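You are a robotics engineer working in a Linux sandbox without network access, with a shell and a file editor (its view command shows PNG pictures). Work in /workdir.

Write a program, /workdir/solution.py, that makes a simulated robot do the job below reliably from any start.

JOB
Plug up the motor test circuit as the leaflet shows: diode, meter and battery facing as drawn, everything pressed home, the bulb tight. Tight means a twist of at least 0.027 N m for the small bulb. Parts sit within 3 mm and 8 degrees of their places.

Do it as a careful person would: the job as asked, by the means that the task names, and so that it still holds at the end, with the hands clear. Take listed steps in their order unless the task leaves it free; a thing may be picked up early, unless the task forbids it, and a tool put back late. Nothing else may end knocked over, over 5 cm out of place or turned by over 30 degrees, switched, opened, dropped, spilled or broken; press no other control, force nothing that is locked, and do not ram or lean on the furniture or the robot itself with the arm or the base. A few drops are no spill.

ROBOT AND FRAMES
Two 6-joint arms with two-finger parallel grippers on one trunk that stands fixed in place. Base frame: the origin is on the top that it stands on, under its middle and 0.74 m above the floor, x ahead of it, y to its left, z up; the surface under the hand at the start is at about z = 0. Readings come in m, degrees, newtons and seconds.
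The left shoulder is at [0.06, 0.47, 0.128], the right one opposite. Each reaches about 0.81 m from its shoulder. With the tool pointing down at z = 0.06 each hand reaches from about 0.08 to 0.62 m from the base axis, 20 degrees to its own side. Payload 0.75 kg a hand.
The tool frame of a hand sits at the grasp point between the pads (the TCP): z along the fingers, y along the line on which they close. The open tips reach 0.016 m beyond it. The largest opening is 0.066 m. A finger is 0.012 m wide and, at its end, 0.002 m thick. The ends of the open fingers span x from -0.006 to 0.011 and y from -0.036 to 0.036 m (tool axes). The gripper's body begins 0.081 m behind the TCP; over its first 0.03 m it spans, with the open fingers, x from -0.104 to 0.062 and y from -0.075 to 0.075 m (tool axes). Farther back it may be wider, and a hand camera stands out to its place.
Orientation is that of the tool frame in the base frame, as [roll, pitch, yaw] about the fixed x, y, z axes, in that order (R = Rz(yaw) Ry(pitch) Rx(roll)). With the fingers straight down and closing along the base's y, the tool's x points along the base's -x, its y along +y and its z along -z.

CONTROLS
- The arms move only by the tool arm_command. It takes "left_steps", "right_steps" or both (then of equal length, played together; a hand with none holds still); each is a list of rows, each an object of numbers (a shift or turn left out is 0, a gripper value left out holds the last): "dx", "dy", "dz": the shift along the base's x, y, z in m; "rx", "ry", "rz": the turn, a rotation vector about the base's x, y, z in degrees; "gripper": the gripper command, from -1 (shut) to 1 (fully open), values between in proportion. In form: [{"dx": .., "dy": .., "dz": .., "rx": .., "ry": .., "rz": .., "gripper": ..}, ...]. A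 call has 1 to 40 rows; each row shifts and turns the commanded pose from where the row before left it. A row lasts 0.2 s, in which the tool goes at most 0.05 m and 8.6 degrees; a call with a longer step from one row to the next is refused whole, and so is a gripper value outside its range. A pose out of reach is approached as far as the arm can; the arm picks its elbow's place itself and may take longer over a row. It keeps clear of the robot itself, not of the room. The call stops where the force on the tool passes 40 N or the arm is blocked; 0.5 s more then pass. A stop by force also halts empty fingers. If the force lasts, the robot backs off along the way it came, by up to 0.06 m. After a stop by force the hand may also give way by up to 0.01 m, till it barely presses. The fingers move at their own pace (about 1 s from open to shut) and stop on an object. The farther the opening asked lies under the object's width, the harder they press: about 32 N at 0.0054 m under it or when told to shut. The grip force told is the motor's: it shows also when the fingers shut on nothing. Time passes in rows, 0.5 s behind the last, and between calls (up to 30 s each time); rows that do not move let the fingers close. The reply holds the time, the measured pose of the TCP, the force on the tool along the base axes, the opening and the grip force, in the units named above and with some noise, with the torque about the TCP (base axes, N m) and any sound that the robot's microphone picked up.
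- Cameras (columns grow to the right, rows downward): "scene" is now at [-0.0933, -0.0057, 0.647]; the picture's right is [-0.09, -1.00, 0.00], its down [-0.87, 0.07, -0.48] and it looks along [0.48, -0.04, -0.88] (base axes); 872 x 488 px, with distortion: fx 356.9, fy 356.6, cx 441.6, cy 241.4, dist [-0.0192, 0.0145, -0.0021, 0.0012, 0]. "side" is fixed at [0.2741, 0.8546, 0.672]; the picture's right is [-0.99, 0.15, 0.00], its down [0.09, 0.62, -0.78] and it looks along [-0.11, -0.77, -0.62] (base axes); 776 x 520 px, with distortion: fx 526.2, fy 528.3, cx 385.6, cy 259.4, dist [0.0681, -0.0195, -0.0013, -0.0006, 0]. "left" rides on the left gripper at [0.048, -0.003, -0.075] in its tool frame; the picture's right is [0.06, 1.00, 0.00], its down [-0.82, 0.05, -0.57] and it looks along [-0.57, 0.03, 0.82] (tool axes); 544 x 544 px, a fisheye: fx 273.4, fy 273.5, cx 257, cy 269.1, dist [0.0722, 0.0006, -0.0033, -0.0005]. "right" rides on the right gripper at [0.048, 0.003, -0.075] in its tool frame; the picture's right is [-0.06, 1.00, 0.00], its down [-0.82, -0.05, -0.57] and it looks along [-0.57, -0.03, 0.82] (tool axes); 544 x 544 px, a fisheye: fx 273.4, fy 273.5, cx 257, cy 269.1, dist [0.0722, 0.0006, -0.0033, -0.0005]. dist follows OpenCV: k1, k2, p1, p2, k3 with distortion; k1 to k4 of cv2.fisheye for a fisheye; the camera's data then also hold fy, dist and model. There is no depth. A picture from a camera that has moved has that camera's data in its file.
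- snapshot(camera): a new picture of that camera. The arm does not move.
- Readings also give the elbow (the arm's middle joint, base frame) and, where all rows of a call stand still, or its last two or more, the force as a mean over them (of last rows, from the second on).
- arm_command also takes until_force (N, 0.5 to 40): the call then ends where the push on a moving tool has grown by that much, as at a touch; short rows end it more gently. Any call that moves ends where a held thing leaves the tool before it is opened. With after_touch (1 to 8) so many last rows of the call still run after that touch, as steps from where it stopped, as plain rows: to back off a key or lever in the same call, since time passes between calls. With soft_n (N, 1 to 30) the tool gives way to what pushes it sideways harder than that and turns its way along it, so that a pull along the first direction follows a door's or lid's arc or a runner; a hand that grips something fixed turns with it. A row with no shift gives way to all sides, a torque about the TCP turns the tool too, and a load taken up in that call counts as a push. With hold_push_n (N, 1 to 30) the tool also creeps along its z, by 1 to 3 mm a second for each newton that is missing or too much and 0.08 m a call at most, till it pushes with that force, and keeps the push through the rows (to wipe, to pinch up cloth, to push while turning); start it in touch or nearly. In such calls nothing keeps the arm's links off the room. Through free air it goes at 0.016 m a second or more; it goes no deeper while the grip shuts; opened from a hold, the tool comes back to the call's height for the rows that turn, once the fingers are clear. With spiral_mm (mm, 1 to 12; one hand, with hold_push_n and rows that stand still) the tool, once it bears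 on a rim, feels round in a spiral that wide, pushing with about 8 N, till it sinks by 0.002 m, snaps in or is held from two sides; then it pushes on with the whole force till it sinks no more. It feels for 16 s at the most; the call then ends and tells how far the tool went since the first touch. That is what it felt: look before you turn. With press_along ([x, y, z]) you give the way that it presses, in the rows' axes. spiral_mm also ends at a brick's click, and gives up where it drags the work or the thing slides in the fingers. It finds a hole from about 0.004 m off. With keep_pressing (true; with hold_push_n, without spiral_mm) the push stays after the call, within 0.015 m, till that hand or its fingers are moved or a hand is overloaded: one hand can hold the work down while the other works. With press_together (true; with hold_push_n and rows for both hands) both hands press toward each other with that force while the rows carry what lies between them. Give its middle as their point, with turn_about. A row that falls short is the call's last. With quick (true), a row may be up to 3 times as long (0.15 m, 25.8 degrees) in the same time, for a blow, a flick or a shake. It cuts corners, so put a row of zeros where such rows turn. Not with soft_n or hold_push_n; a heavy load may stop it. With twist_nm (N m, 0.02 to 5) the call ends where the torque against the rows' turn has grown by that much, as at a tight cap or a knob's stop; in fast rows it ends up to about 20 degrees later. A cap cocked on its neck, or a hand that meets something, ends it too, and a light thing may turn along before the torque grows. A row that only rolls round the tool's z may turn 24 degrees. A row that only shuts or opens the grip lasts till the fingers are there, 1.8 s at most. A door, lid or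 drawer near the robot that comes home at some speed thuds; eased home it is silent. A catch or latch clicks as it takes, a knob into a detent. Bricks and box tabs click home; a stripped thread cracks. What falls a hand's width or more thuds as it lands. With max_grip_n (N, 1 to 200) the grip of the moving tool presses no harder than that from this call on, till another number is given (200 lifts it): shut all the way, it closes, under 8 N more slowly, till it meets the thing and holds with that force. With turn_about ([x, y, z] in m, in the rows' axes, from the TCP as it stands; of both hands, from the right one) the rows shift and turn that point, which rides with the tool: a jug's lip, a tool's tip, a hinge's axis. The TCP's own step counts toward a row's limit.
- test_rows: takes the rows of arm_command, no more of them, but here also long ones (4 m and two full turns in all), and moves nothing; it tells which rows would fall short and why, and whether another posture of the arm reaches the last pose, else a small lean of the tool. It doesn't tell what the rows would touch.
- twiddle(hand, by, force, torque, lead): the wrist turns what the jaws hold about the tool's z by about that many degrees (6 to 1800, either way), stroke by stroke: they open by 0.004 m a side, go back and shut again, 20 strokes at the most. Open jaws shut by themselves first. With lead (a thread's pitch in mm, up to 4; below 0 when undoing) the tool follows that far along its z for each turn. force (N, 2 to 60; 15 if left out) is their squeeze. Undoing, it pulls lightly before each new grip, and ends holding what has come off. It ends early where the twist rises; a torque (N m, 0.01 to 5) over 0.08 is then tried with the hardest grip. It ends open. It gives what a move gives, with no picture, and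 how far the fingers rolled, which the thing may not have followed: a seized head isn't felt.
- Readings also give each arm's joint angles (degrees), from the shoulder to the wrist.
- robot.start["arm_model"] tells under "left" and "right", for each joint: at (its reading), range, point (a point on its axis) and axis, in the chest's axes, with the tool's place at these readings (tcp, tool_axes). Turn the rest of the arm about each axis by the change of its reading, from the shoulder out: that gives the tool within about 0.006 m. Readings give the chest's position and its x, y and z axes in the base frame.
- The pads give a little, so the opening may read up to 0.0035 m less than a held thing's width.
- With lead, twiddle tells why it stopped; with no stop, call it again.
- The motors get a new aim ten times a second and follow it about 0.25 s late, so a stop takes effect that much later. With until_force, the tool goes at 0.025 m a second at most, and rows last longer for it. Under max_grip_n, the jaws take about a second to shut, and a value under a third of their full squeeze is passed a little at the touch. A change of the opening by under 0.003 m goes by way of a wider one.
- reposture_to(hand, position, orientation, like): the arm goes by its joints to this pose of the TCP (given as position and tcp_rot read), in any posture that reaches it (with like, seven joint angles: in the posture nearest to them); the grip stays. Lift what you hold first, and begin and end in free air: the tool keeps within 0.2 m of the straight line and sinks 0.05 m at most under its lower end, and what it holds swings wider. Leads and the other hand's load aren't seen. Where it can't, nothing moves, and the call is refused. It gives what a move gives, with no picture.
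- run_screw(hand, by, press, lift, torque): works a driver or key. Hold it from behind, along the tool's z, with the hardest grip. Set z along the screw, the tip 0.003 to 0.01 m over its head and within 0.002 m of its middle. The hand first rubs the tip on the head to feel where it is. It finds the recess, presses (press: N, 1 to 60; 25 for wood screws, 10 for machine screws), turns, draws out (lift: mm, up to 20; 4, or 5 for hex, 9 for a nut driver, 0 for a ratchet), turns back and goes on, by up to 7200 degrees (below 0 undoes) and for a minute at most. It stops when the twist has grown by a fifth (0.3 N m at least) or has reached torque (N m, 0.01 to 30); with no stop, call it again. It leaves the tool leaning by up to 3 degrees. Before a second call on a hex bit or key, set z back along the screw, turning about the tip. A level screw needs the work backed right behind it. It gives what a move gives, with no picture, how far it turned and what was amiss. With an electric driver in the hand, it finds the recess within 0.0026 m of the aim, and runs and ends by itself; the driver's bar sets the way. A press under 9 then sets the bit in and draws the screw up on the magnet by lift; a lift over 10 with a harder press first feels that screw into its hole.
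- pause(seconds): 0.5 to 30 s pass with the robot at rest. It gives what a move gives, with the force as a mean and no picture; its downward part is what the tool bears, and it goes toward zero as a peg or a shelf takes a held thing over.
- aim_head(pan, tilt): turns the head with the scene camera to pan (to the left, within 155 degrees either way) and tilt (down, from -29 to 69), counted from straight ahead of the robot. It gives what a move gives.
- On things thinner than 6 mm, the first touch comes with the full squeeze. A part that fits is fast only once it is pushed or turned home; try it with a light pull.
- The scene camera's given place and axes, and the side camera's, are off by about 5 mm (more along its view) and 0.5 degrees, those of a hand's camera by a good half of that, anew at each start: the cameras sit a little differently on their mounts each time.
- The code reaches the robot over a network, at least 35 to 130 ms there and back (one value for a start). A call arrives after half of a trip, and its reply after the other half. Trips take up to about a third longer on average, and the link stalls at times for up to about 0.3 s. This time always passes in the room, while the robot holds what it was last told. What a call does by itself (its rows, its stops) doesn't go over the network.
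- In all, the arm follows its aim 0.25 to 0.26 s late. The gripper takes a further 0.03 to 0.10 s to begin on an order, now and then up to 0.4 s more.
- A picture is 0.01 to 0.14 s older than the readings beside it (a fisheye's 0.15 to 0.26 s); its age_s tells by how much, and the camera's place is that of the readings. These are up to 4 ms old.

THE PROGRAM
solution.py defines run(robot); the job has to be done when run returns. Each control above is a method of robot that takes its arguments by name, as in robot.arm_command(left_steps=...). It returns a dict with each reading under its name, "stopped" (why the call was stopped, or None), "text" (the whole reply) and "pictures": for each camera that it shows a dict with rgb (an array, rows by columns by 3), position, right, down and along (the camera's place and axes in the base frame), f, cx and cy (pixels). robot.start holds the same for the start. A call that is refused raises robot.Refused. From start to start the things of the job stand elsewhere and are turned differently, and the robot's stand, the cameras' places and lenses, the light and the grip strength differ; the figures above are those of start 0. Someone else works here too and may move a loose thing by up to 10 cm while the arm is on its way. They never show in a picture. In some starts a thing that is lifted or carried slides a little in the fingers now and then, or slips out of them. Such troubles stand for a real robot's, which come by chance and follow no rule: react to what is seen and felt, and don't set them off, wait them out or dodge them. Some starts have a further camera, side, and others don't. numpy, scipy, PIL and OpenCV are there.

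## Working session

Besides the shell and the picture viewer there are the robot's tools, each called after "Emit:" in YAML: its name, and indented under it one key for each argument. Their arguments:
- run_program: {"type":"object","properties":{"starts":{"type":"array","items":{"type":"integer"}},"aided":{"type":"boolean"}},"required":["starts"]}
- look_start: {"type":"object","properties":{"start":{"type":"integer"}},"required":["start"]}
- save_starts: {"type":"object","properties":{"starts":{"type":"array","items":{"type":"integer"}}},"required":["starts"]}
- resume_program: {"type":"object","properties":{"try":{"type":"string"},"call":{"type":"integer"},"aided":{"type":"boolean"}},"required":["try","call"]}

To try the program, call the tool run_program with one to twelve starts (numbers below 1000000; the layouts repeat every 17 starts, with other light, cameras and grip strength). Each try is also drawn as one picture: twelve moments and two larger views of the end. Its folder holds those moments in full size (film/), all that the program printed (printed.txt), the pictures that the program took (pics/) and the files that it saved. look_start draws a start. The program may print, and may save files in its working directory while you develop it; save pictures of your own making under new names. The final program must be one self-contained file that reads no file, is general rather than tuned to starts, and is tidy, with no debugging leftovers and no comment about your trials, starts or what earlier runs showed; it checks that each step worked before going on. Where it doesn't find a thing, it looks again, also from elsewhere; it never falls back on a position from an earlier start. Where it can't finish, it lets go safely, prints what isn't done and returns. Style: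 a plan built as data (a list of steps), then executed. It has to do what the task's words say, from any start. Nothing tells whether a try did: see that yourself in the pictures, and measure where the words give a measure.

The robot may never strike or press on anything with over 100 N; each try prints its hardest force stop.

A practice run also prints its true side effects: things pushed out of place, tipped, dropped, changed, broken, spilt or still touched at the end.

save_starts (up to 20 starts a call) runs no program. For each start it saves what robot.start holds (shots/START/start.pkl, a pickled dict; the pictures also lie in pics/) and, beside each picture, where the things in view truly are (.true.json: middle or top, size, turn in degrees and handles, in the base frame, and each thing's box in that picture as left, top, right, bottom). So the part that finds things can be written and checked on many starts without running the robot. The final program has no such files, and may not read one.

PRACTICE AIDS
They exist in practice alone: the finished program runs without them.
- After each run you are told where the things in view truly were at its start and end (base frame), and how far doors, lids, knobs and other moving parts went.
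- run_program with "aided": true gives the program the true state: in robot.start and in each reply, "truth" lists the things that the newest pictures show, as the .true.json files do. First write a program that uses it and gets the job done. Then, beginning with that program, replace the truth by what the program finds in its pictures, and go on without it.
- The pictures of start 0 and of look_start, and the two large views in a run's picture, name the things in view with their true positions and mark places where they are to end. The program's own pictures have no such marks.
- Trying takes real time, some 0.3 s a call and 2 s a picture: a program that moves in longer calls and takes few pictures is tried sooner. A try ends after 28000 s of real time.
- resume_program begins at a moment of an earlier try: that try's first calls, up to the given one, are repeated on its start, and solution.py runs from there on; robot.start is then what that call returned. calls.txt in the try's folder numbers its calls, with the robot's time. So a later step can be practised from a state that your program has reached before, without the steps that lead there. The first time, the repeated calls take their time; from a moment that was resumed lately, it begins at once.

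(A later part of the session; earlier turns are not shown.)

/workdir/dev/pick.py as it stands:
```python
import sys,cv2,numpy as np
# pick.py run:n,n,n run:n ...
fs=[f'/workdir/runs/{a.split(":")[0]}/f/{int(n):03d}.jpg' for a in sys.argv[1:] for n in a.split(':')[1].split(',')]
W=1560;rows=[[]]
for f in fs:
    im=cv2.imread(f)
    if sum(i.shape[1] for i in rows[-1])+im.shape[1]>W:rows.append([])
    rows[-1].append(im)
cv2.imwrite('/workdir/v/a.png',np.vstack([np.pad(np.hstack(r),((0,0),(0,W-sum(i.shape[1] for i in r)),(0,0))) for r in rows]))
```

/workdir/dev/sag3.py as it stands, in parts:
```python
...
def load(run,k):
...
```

View /workdir/v/a.png

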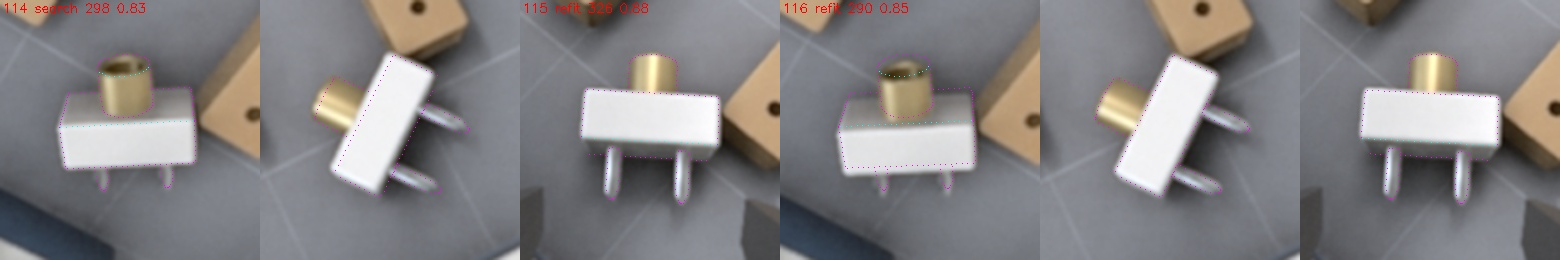

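```bash
cd /workdir; python3 dev/ins.py 022_start8 022_start9 022_start14 | cut -c1-170; sed -n '/^17[0-9] /,/^23[0-9] /p' runs/022_start9/trace.txt | grep -v "registered\|leads\|follow" | cut -c1-190 | head -60
```

```text
--- 022_start8
 308 link      ( 0, 0 z 37 t 0 y  0) ( 1, 1 z 22 t 1 y  0)  4.0s snap reg 7 [-0.  -0.2 -0.2]  [ 0.4 -0.1 1.1] [ 0.2 -0.4 -0.5] score 231 share 1.00 alt [ 0.6 -0.1 0.5] [ 
 366 link      ( 0,-1 z 37 t 1 y  0) (-1, 0 z 22 t 0 y  0)  3.5s snap reg 6 [-0.1 -0.6  0.1]  [ 1.4 -0.4 -3.9] [-0.4 0.4 0.2] score 166 share 0.99 alt [ 1.6 -0.4 -4.3] [-
 430 link      (-1, 0 z 36 t 1 y  0) ( 1,-1 z 22 t 0 y  0)  6.3s snap reg 7 [ 0.1 -0.2 -0.7]  [ 0.1 0.1 -0.4] [ 0.2 0. -0.2] score 113 share 0.94 alt [ 0.2 0.1 -0.3] [ 0.
 545 link      ( 1, 0 z 38 t 2 y  0) ( 1, 0 z 22 t 1 y  0)  4.1s snap reg 4 [-0.2  0.5 -0.1]  [-0. -0.1 0. ] [-0.5 0.8 -0.6] score 310 share 0.99 alt [-0.2 -0.2 0.4] [-0.
 657 diode     ( 1, 0 z 38 t 0 y  0) ( 1,-1 z 22 t 2 y  0)  4.4s snap reg 3 [-0.5  0.5 -0.2]  [-0.4 0.1 0.7] [ 0.5 -0.5 0.2] score 325 share 0.98 alt [-0.5 0.1 0.7] [ 0.5
 723 resistor  ( 0,-1 z 38 t 0 y  0) ( 0, 0 z 22 t 1 y  0)  9.1s snap reg 4 [-0.6  0.4  0.3]  [-0.2 0.1 -0.6] [-0.4 0.3 0. ] score 202 share 0.94 alt [-0.5 0.1 -0.2] [-0.
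 770 meter     ( 0, 1 z 38 t 1 y  0) ( 4,-3 z 35 t 3 y  1) 18.4s - reg 5 [ 0.3 -0.4 -0.1]  [-0. 0.2 -0.2] [0.5 0.1 0.1] score 528 share 0.99 alt [-0. 0.2 -0.2] [0.6 0.1 0
 779 meter     (-1, 0 z 37 t 1 y  0) ( 0, 0 z 22 t 1 y  0)  4.0s snap reg 4 [ 0.7 -0.6 -0.2]  [-0. 0.2 -0.2] [0.6 0. 0.1] score 514 share 0.99 alt [-0. 0.2 -0.2] [0.6 0. 
 822 holder    ( 0, 1 z 38 t 1 y  1) (-1, 0 z 22 t 1 y  0)  5.2s snap reg 4 [ 0.  -0.6 -0.1]  [-0.6 0. -0.6] [-0.5 0.3 0.9] score 139 share 0.88 alt [-0.6 0. -0.7] [-0.5 
 864 bulb      ( 0, 0 z 64 t 0 y-39) ( 1,-1 z 57 t 3 y-38) 17.6s - reg 5 [-0.9  0.5 -0. ]  [ 0.5 -0. -0.6] [-1.1 0.1 0. ] score 72 share 0.96 alt [ 0.6 -0. -0.8] [-1.4 0.
1037 control   ( 0, 0 z 38 t 1 y  0) ( 0,-1 z 22 t 1 y  0)  3.2s snap reg 2 [-0.3  0.6 -0.1]  [ 0.6 0.1 -1.3] [-1.1 -0.3 0.2] score 308 share 0.94 alt [ 0.6 0.1 -1.3] [-1
1097 fuse      (-1, 1 z 38 t 2 y  0) ( 0, 1 z 22 t 1 y  0)  3.1s snap reg 0 [-0.  0. -0.]  [-1. -0.1 0.2] [-0.1 0.8 -0.6] score 354 share 0.99 alt [-1.3 -0.2 0.8] [-0.2 1
1139 knob      ( 0, 2 z 68 t 0 y-45) ( 0, 0 z 57 t 0 y-45)  3.2s snap reg 4 [-0.  -0.   0.5]  [-0.3 0.2 -0.2] [ 0. -0. 0.] score 83 share 0.95 alt [-0.2 0.2 -0. ] [0. 1.2
1207 motor     ( 0, 0 z 39 t 1 y  0) ( 0, 0 z 22 t 0 y  0)  7.1s snap reg 4 [-0.6  0.1 -0.4]  [-0.1 0.1 -0.2] [-0.1 1.3 -0.6] score 267 share 0.87 alt [-0.1 0.1 -0.2] [-0
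1258 propeller ( 2,-4 z102 t 1 y 52) ( 4,-4 z 94 t 1 y 52) 17.9s snap reg 0 [ 0.  0. -0.]  [-0.5 -0.4 -1. ] [-0.9 0.5 3.1] score 404 share 0.90 alt [-0.4 -0.5 -1.1] [-0.9
1298 battery   (-1, 0 z 37 t 1 y  1) ( 0, 0 z 22 t 0 y  0)  3.5s snap reg 5 [-0.2  0.3 -0.2]  [ 0.2 0.2 -0.5] [0. 0.4 0.7] score 519 share 0.89 alt [ 0.2 0.1 -0.6] [-0.1 
--- 022_start9
 265 link      (-1,-1 z 37 t 1 y  0) ( 0, 0 z 22 t 1 y  0)  4.0s snap reg 6 [-0.5  0.3  0.1]  [ 1.9 -0.1 0.9] [-0.8 1.5 0.2] score 255 share 0.94 alt [ 2. -0.1 0.9] [-0.6
 322 link      (-1,-1 z 36 t 1 y  0) (-1, 2 z 22 t 9 y  0)  6.0s - reg 10 [0.1 0.  1.1]  [ 0.2 -0.2 -1.3] [-0. 0.1 0.1] score 165 share 0.99 alt [ 0.3 -0.2 -1.2] [-0.1 1.
 470 link      ( 0, 1 z 37 t 0 y  0) ( 0, 0 z 22 t 0 y  0)  4.1s snap reg 7 [-0.4 -0.   0.3]  [-1.1 0.1 0.7] [-0.8 0.4 0.1] score 191 share 0.98 alt [-1.2 0.2 0.9] [-1.2 
 528 link      (-1, 0 z 37 t 2 y  0) ( 0,-2 z 22 t10 y  0)  4.4s - reg 10 [ 0.2 -0.1  0.4]  [ 0.3 0.1 -2.5] [ 0. 0.1 -0.1] score 130 share 1.00 alt [ 0.1 0.1 -3.3] [-0.1 
 612 link      (-1,-1 z 37 t 1 y  0) ( 0,-1 z 22 t 0 y  0)  9.0s snap reg 6 [-0.6  0.6  0.4]  [ 0.2 -0.1 -2.1] [-0.2 -0.7 0.2] score 187 share 0.98 alt [ 0.3 -0.1 -2.4] [
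 684 diode     (-1, 0 z 37 t 3 y  0) ( 0,-1 z 22 t 1 y  0)  9.1s snap reg 5 [-0.5 -0.1 -0.3]  [-0.6 0. 1.4] [-0. 2.3 -0.5] score 310 share 1.00 alt [-0.8 0.1 2. ] [-0.5 3
 742 resistor  ( 0,-1 z 37 t 1 y  0) ( 0, 0 z 22 t 0 y  0)  4.5s snap reg 2 [-0.6  0.8  0. ]  [ 0.1 -0. -0.7] [ 0.7 0.7 -0.2] score 258 share 0.99 alt [ 0. -0.1 -0.7] [ 0
 781 meter     (-1, 0 z 37 t 1 y  0) ( 0, 0 z 22 t 0 y  0)  5.1s snap reg 5 [-0.2  0.2  0.2]  [-0.1 0.2 -0.1] [0. 1. 0.1] score 506 share 0.99 alt [-0.1 0.2 -0.1] [0. 1.1
 849 holder    ( 0,-1 z 38 t 1 y  0) ( 4, 5 z 36 t 1 y  0) 17.7s - reg 2 [-0.6  1.1  0.3]  [ 0.6 -0. -0.7] [0.5 0.5 0.4] score 65 share 0.72 alt [ 0.6 0. -0.6] [0.3 0.7 0
 875 holder    ( 1,-2 z 39 t 2 y -1) ( 4, 5 z 35 t 4 y -2) 18.9s - reg 2 [-1.   1.3  0.3]  [-0.4 -0.2 -0. ] [ 0.7 -0.8 -1.1] score 66 share 0.75 alt [-0.1 -0. -1.1] [-0.1
 891 holder    ( 1,-2 z 36 t 4 y  0) ( 0, 1 z 22 t 1 y  0)  5.2s snap reg 2 [-0.2  1.2  0. ]  [ 0.4 -0.1 0.7] [ 0.8 -0.8 -0.1] score 46 share 0.66 alt [-1.3 0.5 2.9] [-2.
 927 bulb      ( 0,-1 z 64 t 1 y 18) ( 0, 0 z 57 t 1 y 17)  7.2s - reg 2 [-1.   0.3 -0.2]  [-0.3 0. -0.6] [-0.7 -0. -0.1] score 84 share 0.96 alt [-0.2 0. -0.9] [-0.7 -0.
1093 control   (-1, 0 z 36 t 1 y  0) ( 0, 0 z 22 t 1 y  0)  9.9s snap reg 4 [-0.7  0.5  0.3]  [ 0.2 -0. -1.6] [-1.1 -0.8 -0. ] score 345 share 0.95 alt [ 0.2 0. -1.6] [-1
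1160 fuse      (-2,-1 z 38 t 1 y  0) ( 0, 0 z 22 t 0 y  0)  6.1s snap reg 3 [-0.6  0.9  0.3]  [-1.1 -0.1 -0.7] [0.6 0.8 0.2] score 285 share 0.98 alt [-1.2 -0.1 -0.7] [0.
1395 knob      ( 0, 0 z 71 t 2 y 12) ( 1,-1 z 57 t 1 y 15)  3.7s snap reg 5 [-0.1 -0.4  0.6]  [-0.1 0.1 -0.8] [-0.1 -0.2 -0.1] score 109 share 0.96 alt [-0.1 0.1 -1.2] [-
1471 motor     ( 0,-3 z 41 t 1 y  0) ( 2,-6 z 35 t 2 y  1) 18.3s - reg 5 [-0.5  2.4 -2. ]  [ 0.7 0.2 -0.7] [-0.1 1.2 0.2] score 263 share 0.81 alt [ 0.7 0.2 -0.6] [-0.2 1
1489 motor     (-1, 1 z 40 t 2 y  0) ( 0,-1 z 22 t 0 y  0)  5.0s snap reg 0 [0. 0. 0.]  [ 0.4 0.2 -0.6] [-0. -0.5 -0.1] score 282 share 0.92 alt [ 0.4 0.2 -0.6] [-0. -0.5
1526 propeller (-5, 2 z101 t 1 y 82) (-3, 6 z 90 t 6 y 82)  2.9s - reg 2 [-0.6 -0.   0.2]  [ 0. -1.3 -0.7] [ 0.1 -0.7 0.2] score 384 share 0.91 alt [ 0.1 -1.3 -0.8] [ 0.1
1611 battery   ( 0, 0 z 37 t 2 y  0) ( 0, 2 z 22 t 7 y  0)  3.7s - reg 1 [-0.7  0.9  0.6]  [ 1.2 -0. 0.7] [-0.2 0.5 -0. ] score 292 share 0.77 alt [ 1.2 -0. 0.8] [-0.2 0.
--- 022_start14
 308 link      ( 0,-2 z 35 t 1 y  0) ( 0, 0 z 22 t 0 y  0)  4.5s snap reg 6 [-0.2  0.3  2. ]  [ 0.1 -0.1 -0.1] [0.6 0.2 0.5] score 173 share 0.97 alt [ 0.5 0.1 -0.5] [-0.
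 479 link      (-1,-1 z 38 t 1 y  0) ( 0, 1 z 22 t 8 y  0)  9.4s - reg 6 [ 0.2 -0.2  0.4]  [-0.2 0.1 -2.9] [ 0.6 0.1 -0.3] score 160 share 1.00 alt [-0. 0. -3.] [ 0.7 1.2
 565 link      (-2, 0 z 37 t 2 y  1) ( 0,-1 z 22 t 1 y  0)  5.8s snap reg 3 [ 0.3 -0.4  1.1]  [-0.4 -0. 0.1] [-0.4 -0.8 0.4] score 160 share 0.99 alt [-0.5 -0. 0.3] [-0.4
 598 link      ( 0,-1 z 38 t 1 y  0) ( 0, 0 z 22 t 1 y  0)  3.9s snap reg 12 [-0.5  0.3  0.3]  [-1. -0.2 0.7] [-0.4 1.2 -0.1] score 272 share 1.00 alt [-1.4 -0.2 1.7] [-0
 655 link      ( 0,-1 z 36 t 1 y  1) ( 0, 0 z 22 t 0 y  0)  4.3s snap reg 7 [-0.5  0.6  0.6]  [ 0.4 -0.1 -1.3] [ 0.1 -0.8 0. ] score 169 share 0.99 alt [ 0.5 -0. -1.5] [ 
 779 diode     ( 1,-4 z 41 t 1 y  1) (-5,-10 z 28 t54 y  2) 14.4s - reg 5 [-1.1  0.3 -0.4]  [-1.2 0.4 1.1] [1. 0.3 0.8] score 388 share 0.99 alt [-1.2 0.4 1.2] [1.1 0.3 0
 843 diode     ( 0, 2 z 35 t 4 y  1) ( 0, 0 z 22 t 1 y  0)  3.9s snap reg 2 [-0.6  0.6  0.3]  [-0.5 0.1 -1.5] [-1.3 0.1 -0.4] score 324 share 0.99 alt [-0.4 0.2 -1.5] [-1
 904 resistor  ( 0, 1 z 36 t 1 y  0) ( 0, 0 z 22 t 1 y  0)  5.6s snap reg 4 [-0.2  0.3  0.9]  [ 0.8 -0.1 -4.6] [-0.5 1. -0.5] score 208 share 0.99 alt [ 0.8 -0. -4.6] [-0
 941 meter     (-1, 1 z 38 t 0 y  1) ( 0, 0 z 22 t 0 y  0)  6.1s snap reg 4 [-0.5  0.7 -0.6]  [-0.1 0.2 -0.1] [0. 0.6 0. ] score 495 share 0.99 alt [-0.1 0.2 -0.1] [0.1 0
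1010 holder    ( 1, 1 z 38 t 0 y  0) ( 7, 9 z 36 t 1 y  0) 17.8s - reg 3 [-0.3  0.5  0.1]  [ 0.4 0.1 -0.3] [-0.2 0.4 0.5] score 73 share 0.70 alt [0.2 0.2 0.2] [-0.8 0.6 
1026 holder    ( 1, 2 z 38 t 1 y  0) ( 0, 0 z 22 t 0 y  0)  8.9s snap reg 3 [-0.5  0.4  1.9]  [-0.1 0.2 -0. ] [-0.8 -1.4 -0.1] score 51 share 0.67 alt [-0.5 0.4 0.1] [-1.
1063 bulb      (-1,-1 z 64 t 0 y-88) (-1,-1 z 57 t 2 y 86)  5.3s - reg 4 [0.3 1.3 0.2]  [0.7 0.1 0.4] [ 0.2 0.1 -0. ] score 74 share 0.96 alt [0.6 0.1 0.8] [ 0.2 0.9 -0. 
1230 control   ( 0, 0 z 36 t 1 y  0) ( 0, 1 z 22 t 0 y  0)  4.4s snap reg 5 [-0.6  0.6  1. ]  [ 0.3 -0.1 -1.2] [0.5 0.5 0.1] score 332 share 0.92 alt [ 0.3 -0.1 -1.2] [0.
1297 fuse      ( 0,-1 z 38 t 1 y  0) ( 0, 1 z 22 t 0 y  0)  5.8s snap reg 5 [-0.9  1.1  0.5]  [ 0.2 -0.2 1. ] [-1.1 0.9 0.4] score 310 share 0.98 alt [ 0.2 -0.2 1. ] [-1.
1383 knob      ( 0, 0 z 72 t 0 y 33) ( 0, 0 z 58 t 1 y 36)  4.2s snap reg 3 [-0.6  0.6  0.2]  [-0.5 0.2 0.5] [-0.6 0.2 -0.1] score 126 share 1.00 alt [-0.6 0.2 0.6] [-0.7
1452 motor     ( 0, 1 z 38 t 0 y  0) ( 0, 0 z 22 t 0 y  0)  4.9s snap reg 0 [0. 0. 0.]  [ 1.4 0.2 -2.3] [-1.7 0.6 0.4] score 316 share 0.80 alt [ 1.4 0.2 -2.3] [-1.7 0.6 
1505 propeller (-4, 3 z101 t 1 y 82) (-4, 3 z 94 t 1 y 82) 18.6s snap reg 1 [-1.2 -0.2  0.2]  [ 0.3 -1.4 -0.8] [-0.4 -0.7 -0. ] score 382 share 0.92 alt [ 0.3 -1.4 -0.8] 
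1625 battery   ( 0, 1 z 36 t 2 y  0) ( 0, 2 z 22 t 6 y  0)  3.9s - reg 1 [-0.7  0.5  0.3]  [1.2 0. 0.2] [-0. 0.4 -0.1] score 283 share 0.76 alt [1.3 0. 0.2] [ 0.1 0.4 -0.
170 294.6   spread right 24.0 -> 24.0 moved [-0.1 -0.   0.2] [0.3 0.8 0.2]
171 294.6  offered #34 link moved [-0.4 -0.1  0.6] [-0.6 -0.3 -0.1] score 221 share 0.91
172 296.6   glide right 29 err [0.7 0.3 2. ] [ 0.5  0.  -0. ] dq [-0.14, -0.05, -0.12, 0.37, -0.02, -0.18]
173 296.6  offered #35 link moved [-0.6 -0.   0.8] [-0.7 -0.2  0.1] score 229 share 0.92
174 298.4   glide right 17 err [-0.6  0.3  0. ] [ 0.2 -0.3 -0.2] dq [0.12, -0.3, 0.45, -0.05, -0.53, -0.09]
175 299.1   glide right 7 err [-0.1 -1.1 -3.4] [-0.6  0.3  0.1] dq [-0.03, 0.29, 0.05, -0.23, 0.32, 0.1]
176 299.9   glide right 3 err [-0.3  0.4 -0.2] [0.  0.1 0.1] dq [0.02, 0.14, -0.14, 0.09, 0.13, -0.06]
177 301.1   shut right 200.0 -> 13.3 moved [-0.1  0.1  0.2] [-0.3  0.2  0.3]
178 302.0   spread left 42.0 -> 41.9 moved [-0.4 -0.1 -0. ] [0.1 0.2 0.1]
179 304.0   glide left 70 err [ 0.6 -1.  -1.8] [ 0.  -0.  -0.2] dq [-0.12, 0.24, 0.09, 0.21, -0.4, -0.35]
180 304.0  inhand #36 link True  moved(tool) [ 0.3 -0.3 -1.2] [0.  0.  0.1] score 145 share 0.96 alt [ 0.4 -0.3 -1.2] [0.1 0.8 0.1] -9 sure 0
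183 312.8  inhand #37 link True  moved(tool) [ 0.2 -0.2 -1.3] [-0.   0.1  0.1] score 165 share 0.99 alt [ 0.3 -0.2 -1.2] [-0.1  1.1  0.2] -3 sure 0
184 314.6   glide right 13 err [-0.6 -0.4  0.5] [-0.2  0.1  0.2] dq [0.03, 0.02, -0.22, -0.09, 0.45, -0.01]
185 315.8   glide right 9 err [-0.5  0.3 -1.2] [ 0.1 -0.2 -0.3] dq [0.16, -0.19, 0.62, -0.25, -0.77, 0.34]
186 316.5   glide right 3 err [-0.6  0.4 -0.1] [-0.2  0.3 -0.3] dq [0.06, 0.18, -0.38, -0.07, 0.4, 0.53]
187 322.5    ! arm_command ['the right went: [-0.0007, 0.007, -0.0182]', 'stopped in row 1 (right hand): sank; the commanded pose is now the measured one']
187 322.5   bear right 22 {'spiral_mm': 3} - went [  0.4   8.6 -20.6] [ 3.6 -0.9  0.5] open 13.1 part z 30.7
188 322.5  inhand #38 link True  moved(tool) [-1.7  0.1 -3.9] [-0.5  0.2  0.4] score 149 share 0.99 alt [-0.8  0.1 -4. ] [-0.4  6.6  0.5] +1 sure 0
188 322.5 SETBACK it did not go in
189 324.6   glide right 46 err [1.9 3.8 3.5] [ 1.  -0.7  0.3] dq [0.0, 0.17, -0.64, 0.26, -0.65, -0.59]
190 324.6  inhand #39 link True SLID moved(tool) [-4.  -0.2 -5. ] [-0.  22.8  0.6] score 134 share 0.95 alt [-4.  -0.2 -5. ] [-0.  22.8  0.6] +1 sure 0
190 324.6  route link 1 682 cost 7.1 r/w14/l31/c0.0+0.0/g5.0 l/w32/l85/c0.1+0.0/g5.0 r/w14/l46/c0.2+0.0/g5.0 r/w14/l30/c0.2+0.5/g6.5
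192 333.6  inhand #40 link True  moved(tool) [-0.3 -0.1  0.3] [ 0.3  0.  -0.1] score 115 share 0.94 alt [ 0.8 -0.  -1.1] [ 0.2 -5.  -0. ] +17 sure 0
194 338.7   spread left 42.0 -> 41.9 moved [ 0.3 -0.2 -0.1] [-0.1 -0.   0.1]
195 338.7  offered #41 link moved [ 8.3 -7.1  1.3] [ 0.1 -0.3 -0.4] score 71 share 0.57
196 340.9   glide left 35 err [-0.3 -0.2  0.5] [ 0.1  0.2 -0. ] dq [0.04, -0.03, -0.03, 0.01, 0.02, 0.31]
197 340.9  offered #42 link moved [-2.3 -4.   9.5] [0.2 0.2 0.4] score 43 share 0.60
197 340.9 SETBACK the left camera does not see it
198 343.1   spread left 47.9 -> 48.0 moved [-0.1  0.  -0.2] [-0.1 -0.1  0.4]
199 344.6   glide left 35 err [ 0.9 -1.3  1. ] [-0.3 -0.1  0.2] dq [0.08, 0.08, -0.23, 0.3, -0.12, -0.13]
200 344.6  inhand #43 link True  moved(tool) [-0.3 -0.   0.3] [ 0.1  0.1 -0.2] score 78 share 0.95 alt [ 2.6  0.1 -4.3] [  0.3 -17.3  -0.2] +24 sure 0
200 344.6  route link 1 682 cost 7.2 r/w14/l50/c0.0+0.0/g5.0 l/w32/l93/c0.1+0.0/g5.0 r/w14/l70/c0.2+0.0/g5.0 r/w14/l30/c0.2+0.5/g6.5
203 354.8  inhand #44 link True  moved(tool) [-0.  -0.  -0.1] [ 0.2  0.  -0.1] score 94 share 0.94 alt [-0.5 -0.   0.4] [ 0.2  1.7 -0.1] +7 sure 0
205 360.7   spread left 42.0 -> 41.9 moved [ 0.4  0.  -1.4] [ 0.  -0.1  0.5]
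206 360.7  offered #45 link moved [-1.2 -3.8  7.7] [ 0.3 -0.2  0.2] score 44 share 0.59
206 360.7 SETBACK the left camera does not see it
207 362.7   spread left 47.9 -> 48.0 moved [0. 0. 0.] [0.2 0.1 0.8]
208 363.4   glide left 0 err [ 0.  -0.1 -0. ] [ 0. -0.  0.] dq [0.01, 0.01, -0.01, 0.01, -0.01, -0.01]
209 363.4  inhand #46 link True  moved(tool) [-0.1  0.  -0. ] [ 0.1  0.1 -0. ] score 60 share 0.92 alt [ 0.8  0.1 -5.1] [  0.5 -35.7  -0.4] +31 sure 0
209 363.4  route link 1 682 cost 7.1 r/w14/l57/c0.0+0.0/g5.0 l/w32/l70/c0.1+0.0/g5.0 r/w14/l46/c0.2+0.0/g5.0 r/w14/l30/c0.2+0.5/g6.5
212 374.7  inhand #47 link True  moved(tool) [-0.3  0.   0.2] [ 0.1 -0.  -0.2] score 115 share 0.94 alt [ 0.1 -0.  -0.2] [ 0.4 -1.7 -0.4] +0 sure 0
214 379.6   spread left 42.0 -> 41.9 moved [-0.5 -0.9  0.1] [-0.   0.  -0.1]
215 379.6  offered #48 link moved [-6.1 -2.3  7.7] [ 0.3 -0.2 -0.1] score 50 share 0.60
216 381.7   glide left 34 err [-0.6 -1.9 -0.1] [ 0.1  0.5 -0.1] dq [0.21, 0.28, -0.32, 0.08, 0.04, 0.5]
217 381.7  offered #49 link moved [-4.1 -4.1  5.5] [ 0.1 -0.3 -0.4] score 51 share 0.58
217 381.7 SETBACK the left camera does not see it
218 383.4   spread left 47.9 -> 48.0 moved [ 0.1 -0.1  0.1] [-0.1 -0.1  0. ]
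219 385.0   glide left 36 err [-0.   0.9  1.3] [-0.1 -0.1  0.3] dq [-0.08, -0.34, 0.25, 0.07, -0.19, -0.03]
222 396.1   glide right 48 err [-0.1  1.1  1.8] [ 0.1  0.1 -0.2] dq [-0.04, -0.01, -0.35, 0.16, 0.24, 0.1]
223 399.1   bear right 2 {} - went [ -0.4   0.3 -11.8] [-0.1  0.   0.1] open 13.0 part z 16.9
224 400.1   spread right 25.0 -> 25.0 moved [-0.4  0.1 -0.1] [-0.  -1.2 -1.6]
225 401.9   glide right 55 err [-0.6 -1.4 -1.6] [-0.4 -0.2 -0.1] dq [0.17, 0.06, 0.22, -0.31, 0.09, 0.4]
226 403.6   spread right 66.0 -> 65.9 moved [-0.1  0.1 -0. ] [-0.   0.8  2.1]
230 408.4  search #50 link at [-228.8   -7.7   19.4] tilt 118 score -106 share 0.28 cpu 1.0
```

```bash
cd /workdir; grep -h "heard" runs/02[12]_start*/trace.txt | grep -o "heard: [^']*" | sort | uniq -c; grep -B12 "SETBACK" runs/022_start12/trace.txt | grep -v registered | cut -c1-180 | head -16; echo; grep -B3 -A14 "SETBACK there was" runs/022_start13/trace.txt | grep -v "registered\|glide" | cut -c1-180 | head -20; echo;  sed -n '/^24[0-9] /,/^28[0-9] /p' runs/022_start16/trace.txt | grep -v "registered\|glide\|follow" | cut -c1-180 | head -40
```

```text
      2 heard: pop
    129 heard: snap
692 1139.3   spread right 48.0 -> 48.2 moved [-0.3  0.  -0.5] [-0.3  0.1  0.1]
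693 1141.3   glide right 70 err [-1.6  2.1  1.2] [0.4 0.1 0.4] dq [0.11, 0.06, -0.14, 0.5, -0.34, -0.33]
694 1141.3  inhand #136 motor True  moved(tool) [-0.6  0.1 -0.8] [-0.7  0.7  0.2] score 278 share 0.86 alt [-0.7  0.1 -0.6] [-0.6  1.5  0.6] +36 sure 0
695 1145.4   follow right 1 q [ -8. -27. 105.   1. 102.  -9.] err [1.2 1.  0.8] [-0.2 -0.1  0.1]
696 1150.0   follow left 2 q [ 52.  41.  53.   1.  84. 142.] err [-2.3 -0.6 -0.1] [-0.5  0.2 -0.3]
697 1150.0  inhand #137 motor True  moved(tool) [-0.6  0.2 -0.9] [-1.1  0.7 -0.2] score 252 share 0.77 alt [-0.6  0.2 -0.8] [-1.1  0.7 -0.2] -7 sure 0
698 1151.9   glide left 8 err [ 0.6  1.  -0.1] [0. 0. 0.] dq [-0.11, -0.1, 0.2, -0.01, -0.1, -0.07]
699 1153.0   glide left 8 err [ 1.6 -0.   0.5] [-0.1 -0.2 -0. ] dq [-0.1, 0.07, -0.22, -0.1, -0.05, -0.09]
700 1153.8   glide left 5 err [-0.1 -0.1 -1.2] [ 0.  0. -0.] dq [0.01, 0.05, 0.14, -0.0, -0.19, -0.01]
701 1154.5   glide left 1 err [-0.1 -0.1  2.1] [ 0.  0. -0.] dq [0.01, -0.05, -0.3, -0.0, 0.36, -0.01]
702 1155.4   glide left 2 err [ 0.2  1.9 -6.2] [ 0.1  0.1 -0.1] dq [-0.15, -0.02, 1.23, 0.02, -1.06, -0.19]
702 1155.4 SETBACK the left hand is held up
--
731 1225.3    ! arm_command ['the right went: [0.0003, 0.0005, -0.0016]', 'heard: snap']
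731 1225.3   bear right 15 {'spiral_mm': 3} snap went [ 0.9 -0.3 -9.4] [ 1.7 -1.7 -0.2] open 44.7 part z 94.9
732 1226.2   spread right 62.4 -> 62.6 moved [-0.1  0.  -0. ] [ -2.   -1.1 -22.6]

220 379.8  TRUTH board [0.341, -0.001, 0.024] -90.0 link(0,108 z22 t0 y90) link(0,-107 z22 t0 y-90) link(56,-108 z22 t0 y-90)
220 379.8 ===== set_in link 2 2 cpu 51 wall 842
220 379.8  route link 0 960 cost inf 
220 379.8 SETBACK there was no way to its place from where it lay
221 382.8   spread left 66.0 -> 65.7 moved [ 0.  -0.   0.1] [0.9 0.4 1.6]
222 385.1   follow left 1 q [ 22. -13. 134.  11.  82.  20.] err [ 1.6  0.5 -2. ] [-0.1  0.2  0.1]
224 389.8   follow left 4 q [ 65. -14. 134. -10.  84. 160.] err [-0.7 -1.8 -0.2] [-0.3  0.1 -0.5]
225 389.8  search #44 link at [-174.1  376.6   13.2] tilt 92 score 318 share 0.91 cpu 1.1
225 389.8  search #45 knob at [-181.4  375.7   10.9] tilt 90 score 60 share 0.46 cpu 0.5
225 389.8  route link 1 960 cost 8.9 l/w22/l34/c1.9+3.8/g6.5 r/w32/l50/c0.3+0.0/g5.0 r/w32/l15/c0.3+0.1/g6.5
226 396.7   follow left 4 q [ 24.  -3. 134.  10.  81.  18.] err [-0.1  1.4  0.7] [ 0.3 -0.1 -0.2]
227 397.9   spread left 35.0 -> 34.8 moved [-0.3  0.3 -1.2] [-0.  -0.   0.3]
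228 397.9  refit #46 link moved [ 0.2 -0.1  0. ] [-0.6  0.3  0.4] score 216 share 0.83
228 397.9  refit #47 link moved [ 0.2 -0.   0. ] [-0.2  0.2  0.2] score 285 share 0.89
232 403.4   shut left 200.0 -> 21.0 moved [-0.2  0.3 -0.1] [-0.1  0.2  0.2]

240 414.0  inhand #51 battery True  moved(tool) [-0.4  0.4  0.7] [0.9 0.7 0.5] score 296 share 0.80 alt [-0.4  0.4  0.8] [0.6 0.8 0.4] -15 sure 152
243 422.7   bear left 2 {} - went [ -0.2   0.  -12.1] [ 0.  -0.   0.1] open 55.3 part z 13.4
244 423.6   spread left 67.3 -> 66.1 moved [-1.3 -0.2 -0.6] [0. 0. 0.]
245 425.4 SETBACK there was no way to its place from where it lay
246 426.6   spread left 66.0 -> 66.1 moved [ 0.2 -0.5  1.1] [0. 0. 0.]
250 431.9  search #52 battery at [-228.3   13.    27.4] tilt 101 score -286 share 0.24 cpu 2.0
250 431.9  leads battery 1 (-254,20):425 cpu 0.5
251 435.6   spread left 66.0 -> 66.1 moved [ 0.3 -0.3  0.1] [0. 0. 0.]
255 441.6  search #53 battery at [-253.4   25.7   12.1] tilt 97 score 446 share 0.86 cpu 2.0
255 441.6  route link 13 938 cost 5.5 l/w32/l44/c1.3+2.9/g6.5 l/w32/l45/c1.3+1.3/g6.5
257 451.1   spread left 45.0 -> 45.0 moved [-0.   0.3 -0.9] [-0. -0.  0.]
258 451.1  refit #54 link moved [ 1.  -0.6  0.1] [ 0.1 -0.6  0.1] score -35 share 0.52
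258 451.1 SETBACK it is not where it was
259 452.9   spread left 66.0 -> 66.1 moved [-0.2  0.1 -0.2] [ 0.   0.  -0.1]
263 459.3  search #55 link at [-177.1  352.1    7.2] tilt 90 score 274 share 0.84 cpu 1.1
263 459.3  search #56 knob at [-177.7  344.9   10.9] tilt 90 score 92 share 0.61 cpu 0.5
263 459.3  route link 13 938 cost 7.2 l/w32/l44/c1.3+4.7/g6.5 l/w32/l45/c1.3+1.3/g6.5
265 467.4   spread left 45.0 -> 45.0 moved [-0.1  0.4 -1. ] [0. 0. 0.]
266 467.4  refit #57 link moved [ 0.  -0.6 -0.4] [-0.1 -0.6  0.3] score -33 share 0.52
266 467.4 SETBACK it is not where it was
267 469.1   spread left 66.0 -> 66.1 moved [-0.2  0.1 -0.2] [0. 0. 0.]
271 475.5  search #58 link at [-177.1  352.1    7. ] tilt 90 score 277 share 0.86 cpu 1.0
271 475.5  search #59 knob at [-175.5  359.3   10.8] tilt 90 score 81 share 0.60 cpu 0.5
271 475.5  route link 13 938 cost 7.8 l/w22/l30/c2.1+3.3/g2.5 r/w32/l46/c0.1+0.0/g5.0 r/w32/l0/c0.1+0.0/g6.5
273 480.7   spread left 27.0 -> 27.0 moved [ 0.2  0.3 -0.4] [0. 0. 0.]
274 480.7  refit #60 link moved [0.1 0.1 0.8] [ 0.7  0.2 -0.2] score 284 share 0.92
274 480.7  refit #61 link moved [0.2 0.1 0.6] [ 1.  -0.4 -0.2] score 269 share 0.87
278 485.8   shut left 200.0 -> 20.9 moved [ 0.5  0.1 -0.4] [0. 0. 0.]
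```

```bash
cd /workdir; python3 - <<'E'
import json,glob
for k in range(17):
    D={}
    for f in sorted(glob.glob(f'/workdir/shots/{k}/pics/*.true.json')):
        T=json.load(open(f))
        for t in (T if isinstance(T,list) else T.get('things',T)):D[t['name']]=t
    print(k,*['%s %s t%d z%d |'%(n.split()[-1],D[n]['centre'][:2],D[n]['tilt'],D[n]['foot_top_z'][0]*1000) for n in('motor test board','small bulb','control knob','test propeller','bulb holder') if n in D])
E
```

```text
0 board [0.34, 0.0] t0 z12 | bulb [0.219, -0.01] t0 z12 | knob [0.131, 0.142] t0 z0 | propeller [0.224, -0.27] t0 z22 | holder [0.441, 0.416] t90 z0 |
1 board [0.29, -0.05] t0 z12 | bulb [0.401, 0.237] t0 z12 | knob [0.148, 0.163] t0 z12 | propeller [0.174, -0.32] t0 z22 | holder [0.224, 0.361] t90 z0 |
2 board [0.29, -0.05] t0 z12 | bulb [0.426, 0.141] t0 z12 | knob [0.415, 0.048] t0 z12 | propeller [0.174, -0.32] t0 z22 | holder [0.327, 0.112] t180 z12 |
3 board [0.34, 0.0] t0 z12 | bulb [0.198, 0.347] t0 z12 | knob [0.249, 0.389] t87 z-5 | propeller [0.224, -0.27] t0 z22 | holder [0.279, 0.185] t90 z12 |
4 board [0.29, -0.05] t0 z12 | bulb [0.108, 0.193] t0 z0 | knob [0.435, 0.34] t0 z0 | propeller [0.174, -0.32] t0 z22 | holder [0.428, 0.266] t90 z12 |
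5 board [0.34, 0.0] t0 z12 | bulb [0.209, 0.09] t0 z12 | knob [0.52, 0.246] t0 z0 | propeller [0.224, -0.27] t0 z22 | holder [0.416, 0.422] t90 z0 |
6 board [0.34, 0.0] t0 z12 | bulb [0.209, -0.051] t0 z12 | knob [0.126, 0.189] t0 z0 | propeller [0.224, -0.27] t0 z22 | holder [0.448, 0.356] t90 z12 |
7 board [0.34, 0.0] t0 z12 | bulb [0.252, 0.401] t90 z-3 | knob [0.126, 0.273] t0 z0 | propeller [0.224, -0.27] t0 z22 | holder [0.476, 0.294] t90 z12 |
8 board [0.29, -0.05] t0 z12 | bulb [0.152, -0.041] t0 z12 | knob [0.281, 0.358] t0 z0 | propeller [0.174, -0.32] t0 z22 | holder [0.326, 0.338] t66 z-6 |
9 board [0.34, 0.0] t0 z12 | bulb [0.166, 0.347] t0 z0 | knob [0.184, 0.4] t0 z0 | propeller [0.224, -0.27] t0 z22 | holder [0.385, 0.185] t90 z12 |
10 board [0.29, -0.05] t0 z12 | bulb [0.302, 0.439] t90 z-1 | knob [0.23, 0.223] t0 z12 | propeller [0.174, -0.32] t0 z22 | holder [0.134, 0.267] t90 z12 |
11 board [0.34, 0.0] t0 z12 | bulb [0.211, 0.07] t0 z12 | knob [0.223, 0.415] t0 z0 | propeller [0.224, -0.27] t0 z22 | holder [0.407, 0.195] t90 z12 |
12 board [0.34, 0.0] t0 z12 | bulb [0.297, 0.282] t0 z12 | knob [0.424, 0.394] t0 z0 | propeller [0.224, -0.27] t0 z22 | holder [0.473, 0.352] t90 z12 |
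13 board [0.34, 0.0] t0 z12 | bulb [0.336, 0.25] t0 z12 | knob [0.292, 0.382] t90 z-4 | propeller [0.224, -0.27] t0 z22 | holder [0.123, 0.205] t90 z0 |
14 bulb [0.313, 0.411] t0 z0 | knob [0.147, 0.308] t0 z0 | propeller [0.224, -0.27] t0 z22 | holder [0.463, 0.285] t90 z12 |
15 bulb [0.368, 0.395] t0 z0 | knob [0.315, 0.267] t0 z12 | propeller [0.124, -0.27] t0 z22 | holder [0.118, 0.298] t90 z12 |
16 board [0.34, 0.0] t0 z12 | bulb [0.195, -0.109] t0 z12 | knob [0.347, 0.398] t0 z0 | propeller [0.224, -0.27] t0 z22 | holder [0.394, 0.19] t90 z12 |
```

```bash
cd /workdir; for s in 5 6 7 8 9 10 11 12 13 14 16; do grep -v "registered\|inhand" runs/022_start$s/trace.txt | grep -A3 "! arm_command \['the [a-z]* went" | awk -v s=$s '/went: /{f=($0 !~ /sank/)} f{print s, $0}' | cut -c1-210; done | grep -v "^[0-9]* --" | head -70
```

```text
5 743 1329.8    ! arm_command ['the left went: [-0.0026, 0.0037, 0.0002]', 'heard: snap', 'hardest press of base, trunk or arm so far: 34 N']
5 743 1329.8   bear left 15 {'spiral_mm': 5} snap went [-1.7  3.6 -7.3] [-3.7 -2.7 -1.2] open 45.6 part z 95.4
5 744 1331.2    ! arm_command ['hardest press of base, trunk or arm so far: 34 N']
5 744 1331.2   spread left 62.4 -> 62.4 moved [ -2.1   1.8 -10.1] [0. 0. 0.]
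8 450 770.2    ! arm_command ['the left went: [0.0008, 0.0, 0.0]']
8 450 770.2   bear left 22 {'spiral_mm': 3} - went [ 2.8 -3.2 -1.9] [-3.5 -2.6  1.1] open 44.9 part z 50.6
8 451 770.2 SETBACK it did not go in
8 452 772.0   glide left 24 err [-4.4  1.9 -8.3] [ 0.4  0.7 -0.7] dq [0.14, 0.05, 1.55, 0.38, -0.88, -0.65]
8 497 864.4    ! arm_command ['the left went: [0.0013, -0.0009, -0.0034]']
8 497 864.4   bear left 5 {'spiral_mm': 3} - went [  1.1  -1.7 -10.8] [-0.8  0.5 -0.1] open 13.9 part z 63.2
8 499 865.6   spread left 28.4 -> 28.1 moved [ 4.   0.8 -9. ] [0. 0. 0.]
8 500 867.4   glide left 55 err [ 2.5  2.2 -7.9] [0.8 0.1 0.4] dq [-0.25, 0.57, 0.5, -0.25, -0.24, 0.15]
8 706 1258.3    ! arm_command ['the right went: [0.0011, 0.0, -0.0001]', 'heard: snap']
8 706 1258.3   bear right 15 {'spiral_mm': 3} snap went [ 1.8 -0.5 -9. ] [0.8 0.4 0.6] open 47.9 part z 95.5
8 707 1260.1   spread right 62.4 -> 62.7 moved [0. 0. 0.] [ 0.2  0.3 -0.1]
8 708 1261.9   glide right 55 err [ 11.   -4.5 -11.7] [-0.6 -0.2 -0.7] dq [-1.06, 0.81, 0.81, -0.5, -1.21, -0.47]
9 490 849.1    ! arm_command ['the right went: [0.0013, 0.0007, -0.0011]']
9 490 849.1   bear right 22 {'spiral_mm': 3} - went [ 4.6  4.9 -3.2] [ 2.2 -1.1 -0.2] open 19.0 part z 48.8
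9 491 849.1 SETBACK it did not go in
9 492 850.9   glide right 23 err [ -0.6   0.6 -12.1] [-0.8  0.1  0.3] dq [0.18, 1.12, 0.19, -0.29, -0.56, -0.12]
9 500 875.5    ! arm_command ['the right went: [-0.0002, 0.0022, -0.0012]']
9 500 875.5   bear right 22 {'spiral_mm': 4} - went [ 3.1  5.2 -5.1] [ 4.5 -3.2 -0.2] open 19.0 part z 47.0
9 501 875.5 SETBACK it did not go in
9 502 877.2   glide right 13 err [-11.2  -3.1  -7.8] [-1.2  1.2  0.4] dq [0.67, -0.38, 2.02, 0.32, 0.03, 0.26]
9 842 1471.2    ! arm_command ['the left went: [0.0014, -0.0007, -0.0006]']
9 842 1471.2   bear left 22 {'spiral_mm': 3} - went [ 2.2 -2.  -5.7] [-3.5 -2.7  0.8] open 33.3 part z 48.5
9 843 1471.2 SETBACK it did not go in
9 844 1473.1   glide left 28 err [-5.9  1.3 -7.5] [ 0.8  0.7 -1.2] dq [0.4, -0.15, 1.71, 0.05, -0.51, -0.79]
11 239 406.1    ! arm_command ['the left went: [0.0004, -0.0023, -0.0052]', 'heard: snap', 'stopped in row 1 (left hand): the force on the tool passed its limit at 40 N (the readings are from after the stop); t
11 239 406.1   bear left 22 {'spiral_mm': 4} snap went [  1.2  -3.  -14.2] [-2.9 -0.7 -0.1] open 12.9 part z 36.7
11 240 407.0   spread left 27.0 -> 26.9 moved [-0.   0.1  0.1] [0. 0. 0.]
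11 241 408.8   glide left 55 err [-0.4 -0.4  6.3] [-0.7 -0.6 -0.2] dq [0.06, -0.85, 0.6, 0.11, -0.63, -0.39]
12 731 1225.3    ! arm_command ['the right went: [0.0003, 0.0005, -0.0016]', 'heard: snap']
12 731 1225.3   bear right 15 {'spiral_mm': 3} snap went [ 0.9 -0.3 -9.4] [ 1.7 -1.7 -0.2] open 44.7 part z 94.9
12 732 1226.2   spread right 62.4 -> 62.6 moved [-0.1  0.  -0. ] [ -2.   -1.1 -22.6]
12 733 1228.0    ! arm_command ['heard: pop']
14 593 1010.3    ! arm_command ['the right went: [0.0025, 0.0029, -0.0006]']
14 593 1010.3   bear right 22 {'spiral_mm': 3} - went [ 5.7  7.  -2.7] [ 2.  -1.  -0.9] open 19.1 part z 49.4
14 594 1010.3 SETBACK it did not go in
14 595 1012.0   glide right 28 err [ 1.1 -0.5 -9.8] [-0.7  0.2  0.2] dq [-0.09, 0.99, 0.01, -0.09, -0.26, -0.36]
14 861 1505.7    ! arm_command ['the right went: [-0.0001, 0.0004, -0.0028]', 'heard: snap']
14 861 1505.7   bear right 15 {'spiral_mm': 3} snap went [  0.6  -0.5 -10.8] [ 4.2 -2.4 -0.2] open 44.5 part z 93.3
14 862 1506.6   spread right 62.4 -> 63.2 moved [0. 0. 0.] [  2.3  -2.5 -12.3]
14 863 1508.4    ! arm_command ['heard: pop']
```

```bash
cd /workdir; python3 dev/pick.py 022_start16:54,55,57,60; grep -h "SETBACK it is not where" -B1 runs/022_start*/trace.txt | grep refit | cut -c1-150
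```

```text
141 252.4  refit #23 link moved [-0.8  0.1 -0.2] [-0.  -0.1  0.7] score -289 share 0.07
150 253.6  refit #29 link moved [ 0.4  0.3 -0.2] [-0.8 -0.4  0.6] score 14 share 0.61
190 323.4  refit #37 link moved [ 0.3 -0.   0.5] [ 0.1 -1.5 -0. ] score 23 share 0.57
258 451.1  refit #54 link moved [ 1.  -0.6  0.1] [ 0.1 -0.6  0.1] score -35 share 0.52
266 467.4  refit #57 link moved [ 0.  -0.6 -0.4] [-0.1 -0.6  0.3] score -33 share 0.52
306 542.8  refit #60 diode moved [-1.8  0.1  0.1] [ 0.  -0.1  1.2] score -414 share 0.04
```

View /workdir/v/a.png

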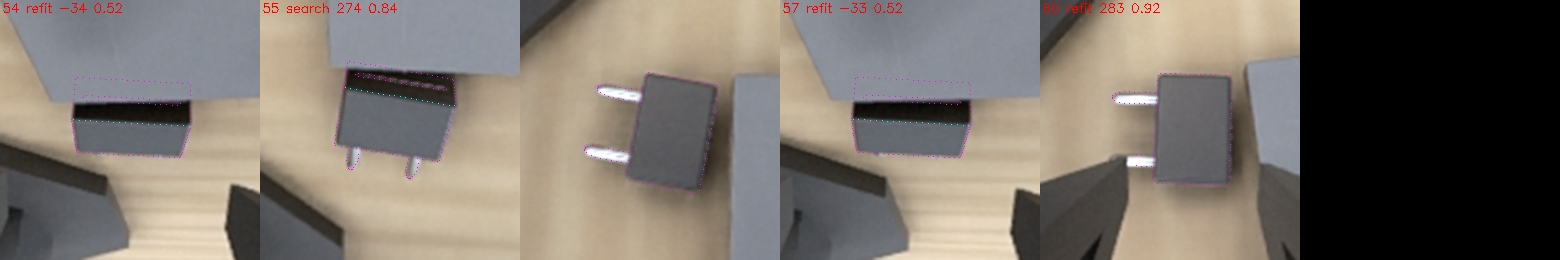

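```bash
cd /workdir; python3 dev/pick.py 022_start11:29 022_start14:37 022_start9:39,40,41,42,45,49 022_start10:23; for s in 5 6 7 8 9 10 11 12 13 14 16; do grep -v "registered\|inhand\|arm_command" runs/022_start$s/trace.txt | grep -A1 "bear [a-z]* \(22\|27\|30\) {}" | cut -c1-150; done | grep -v "^--" | head -50
```

```text
476 823.5   bear left 22 {} - went [ 0.3 -1.5 -4.9] [-1.2 -0.7 -0.1] open 25.2 tool [ 3.5 34.7 66.4]
477 825.2   glide left 55 err [ -0.6   1.3 -18.1] [ 0.7  0.4 -0. ] dq [0.01, 0.8, 2.08, -0.08, -2.06, -0.0]
554 986.0   bear left 22 {} - went [-0.2 -0.1 -5.6] [-1.3 -0.6  0. ] open 25.4 tool [ 3.8 36.1 66.7]
555 987.7   glide left 55 err [  0.8   0.6 -17.2] [ 0.8  0.4 -0.4] dq [-0.13, 1.0, 1.48, 0.07, -1.59, -0.51]
317 547.1   bear right 22 {} snap went [-0.3  3.4 -6.4] [ 1.5 -0.8  0.1] open 14.9 tool [   3.5 -104.3   74.7]
318 548.9   glide right 55 err [ -1.8  -2.1 -16.4] [-1.1  0.9  0. ] dq [0.03, 1.1, 1.45, -0.05, -1.12, 0.02]
589 1051.2   bear left 22 {} - went [ 0.  -0.7 -6.4] [-1.  -0.8 -0. ] open 25.9 tool [ 3.  34.5 66.4]
590 1053.0   glide left 55 err [  0.7  -1.1 -13.9] [0.2 0.2 0.1] dq [-0.01, 0.89, 1.13, 0.06, -1.75, 0.06]
888 1550.5   bear left 22 {} snap went [-0.  -3.9 -6.8] [-2.2 -1.   0.1] open 0.0 tool [ 56.2  31.8 121.5]
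889 1552.3   glide left 55 err [  0.7   3.5 -21.9] [1.5 0.8 0. ] dq [-0.15, 0.74, 2.69, -0.32, -1.74, -0.44]
941 1636.6   bear left 22 {} snap went [ 0.2 -3.4 -6.6] [-1.6 -0.6  0.2] open 23.2 tool [-52.6 104.6  81.3]
942 1638.4   glide left 55 err [ -0.2   2.8 -12.8] [ 0.7  0.5 -0.1] dq [-0.2, 0.7, 1.49, 0.07, -1.32, -0.33]
291 483.5   bear left 22 {} snap went [-0.3 -2.6 -6.2] [-1.2 -0.8  0.1] open 14.7 tool [  2.4 106.5  73.9]
292 485.2   glide left 55 err [ -0.8   2.  -13.1] [0.5 0.4 0.2] dq [-0.09, 0.62, 1.6, 0.01, -1.54, 0.08]
225 375.5   bear left 22 {} snap went [ 0.2 -3.4 -5.6] [-1.5 -0.8  0. ] open 14.8 tool [ -2.2 105.2  74.1]
226 377.4   glide left 55 err [ -0.3   2.9 -15.2] [1.2 0.8 0.1] dq [-0.18, 1.16, 1.18, -0.02, -0.91, -0.13]
517 874.0   bear left 22 {} - went [ 0.1 -0.2 -6.7] [-0.9 -0.5 -0.1] open 25.6 tool [ 3.5 35.2 66.3]
518 875.8   glide left 55 err [  0.6  -0.6 -15.6] [0.3 0.4 0.1] dq [-0.06, 1.0, 1.28, 0.12, -1.8, 0.05]
443 799.5   bear left 22 {} - went [ 1.1 -2.3 -8.2] [-3.1 -1.8  0.1] open 25.5 tool [ 4.5 32.7 66.8]
444 801.3   glide left 55 err [  1.5  -1.4 -12.6] [ 0.2  0.1 -0.4] dq [-0.05, 1.0, 0.72, -0.0, -1.48, -0.45]
687 1197.9   bear left 22 {} - went [-0.4 -0.2 -6.6] [-2.5 -1.5  0.1] open 26.5 tool [ 2.9 34.7 67.1]
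688 1199.6   glide left 55 err [  2.8  -2.6 -12.8] [-0.2 -0.1 -0. ] dq [-0.12, 1.04, 0.71, 0.06, -1.97, -0.15]
949 1644.6   bear left 22 {} snap went [-0.  -2.2 -6.3] [-1.4 -0.3  0.1] open 23.4 tool [-53.1 105.4  81.6]
950 1646.4   glide left 55 err [  0.9   1.5 -12.3] [ 0.7  0.  -0.1] dq [-0.05, 0.81, 1.22, -0.35, -1.45, -0.06]
554 964.5   bear left 22 {} - went [ 0.4 -0.3 -6.7] [-1.2 -0.5  0.3] open 25.4 tool [-2.1 35.9 66. ]
555 966.2   glide left 55 err [  0.2   0.5 -13.8] [ 0.6  0.1 -0. ] dq [0.03, 0.74, 1.38, -0.22, -1.58, 0.05]
```

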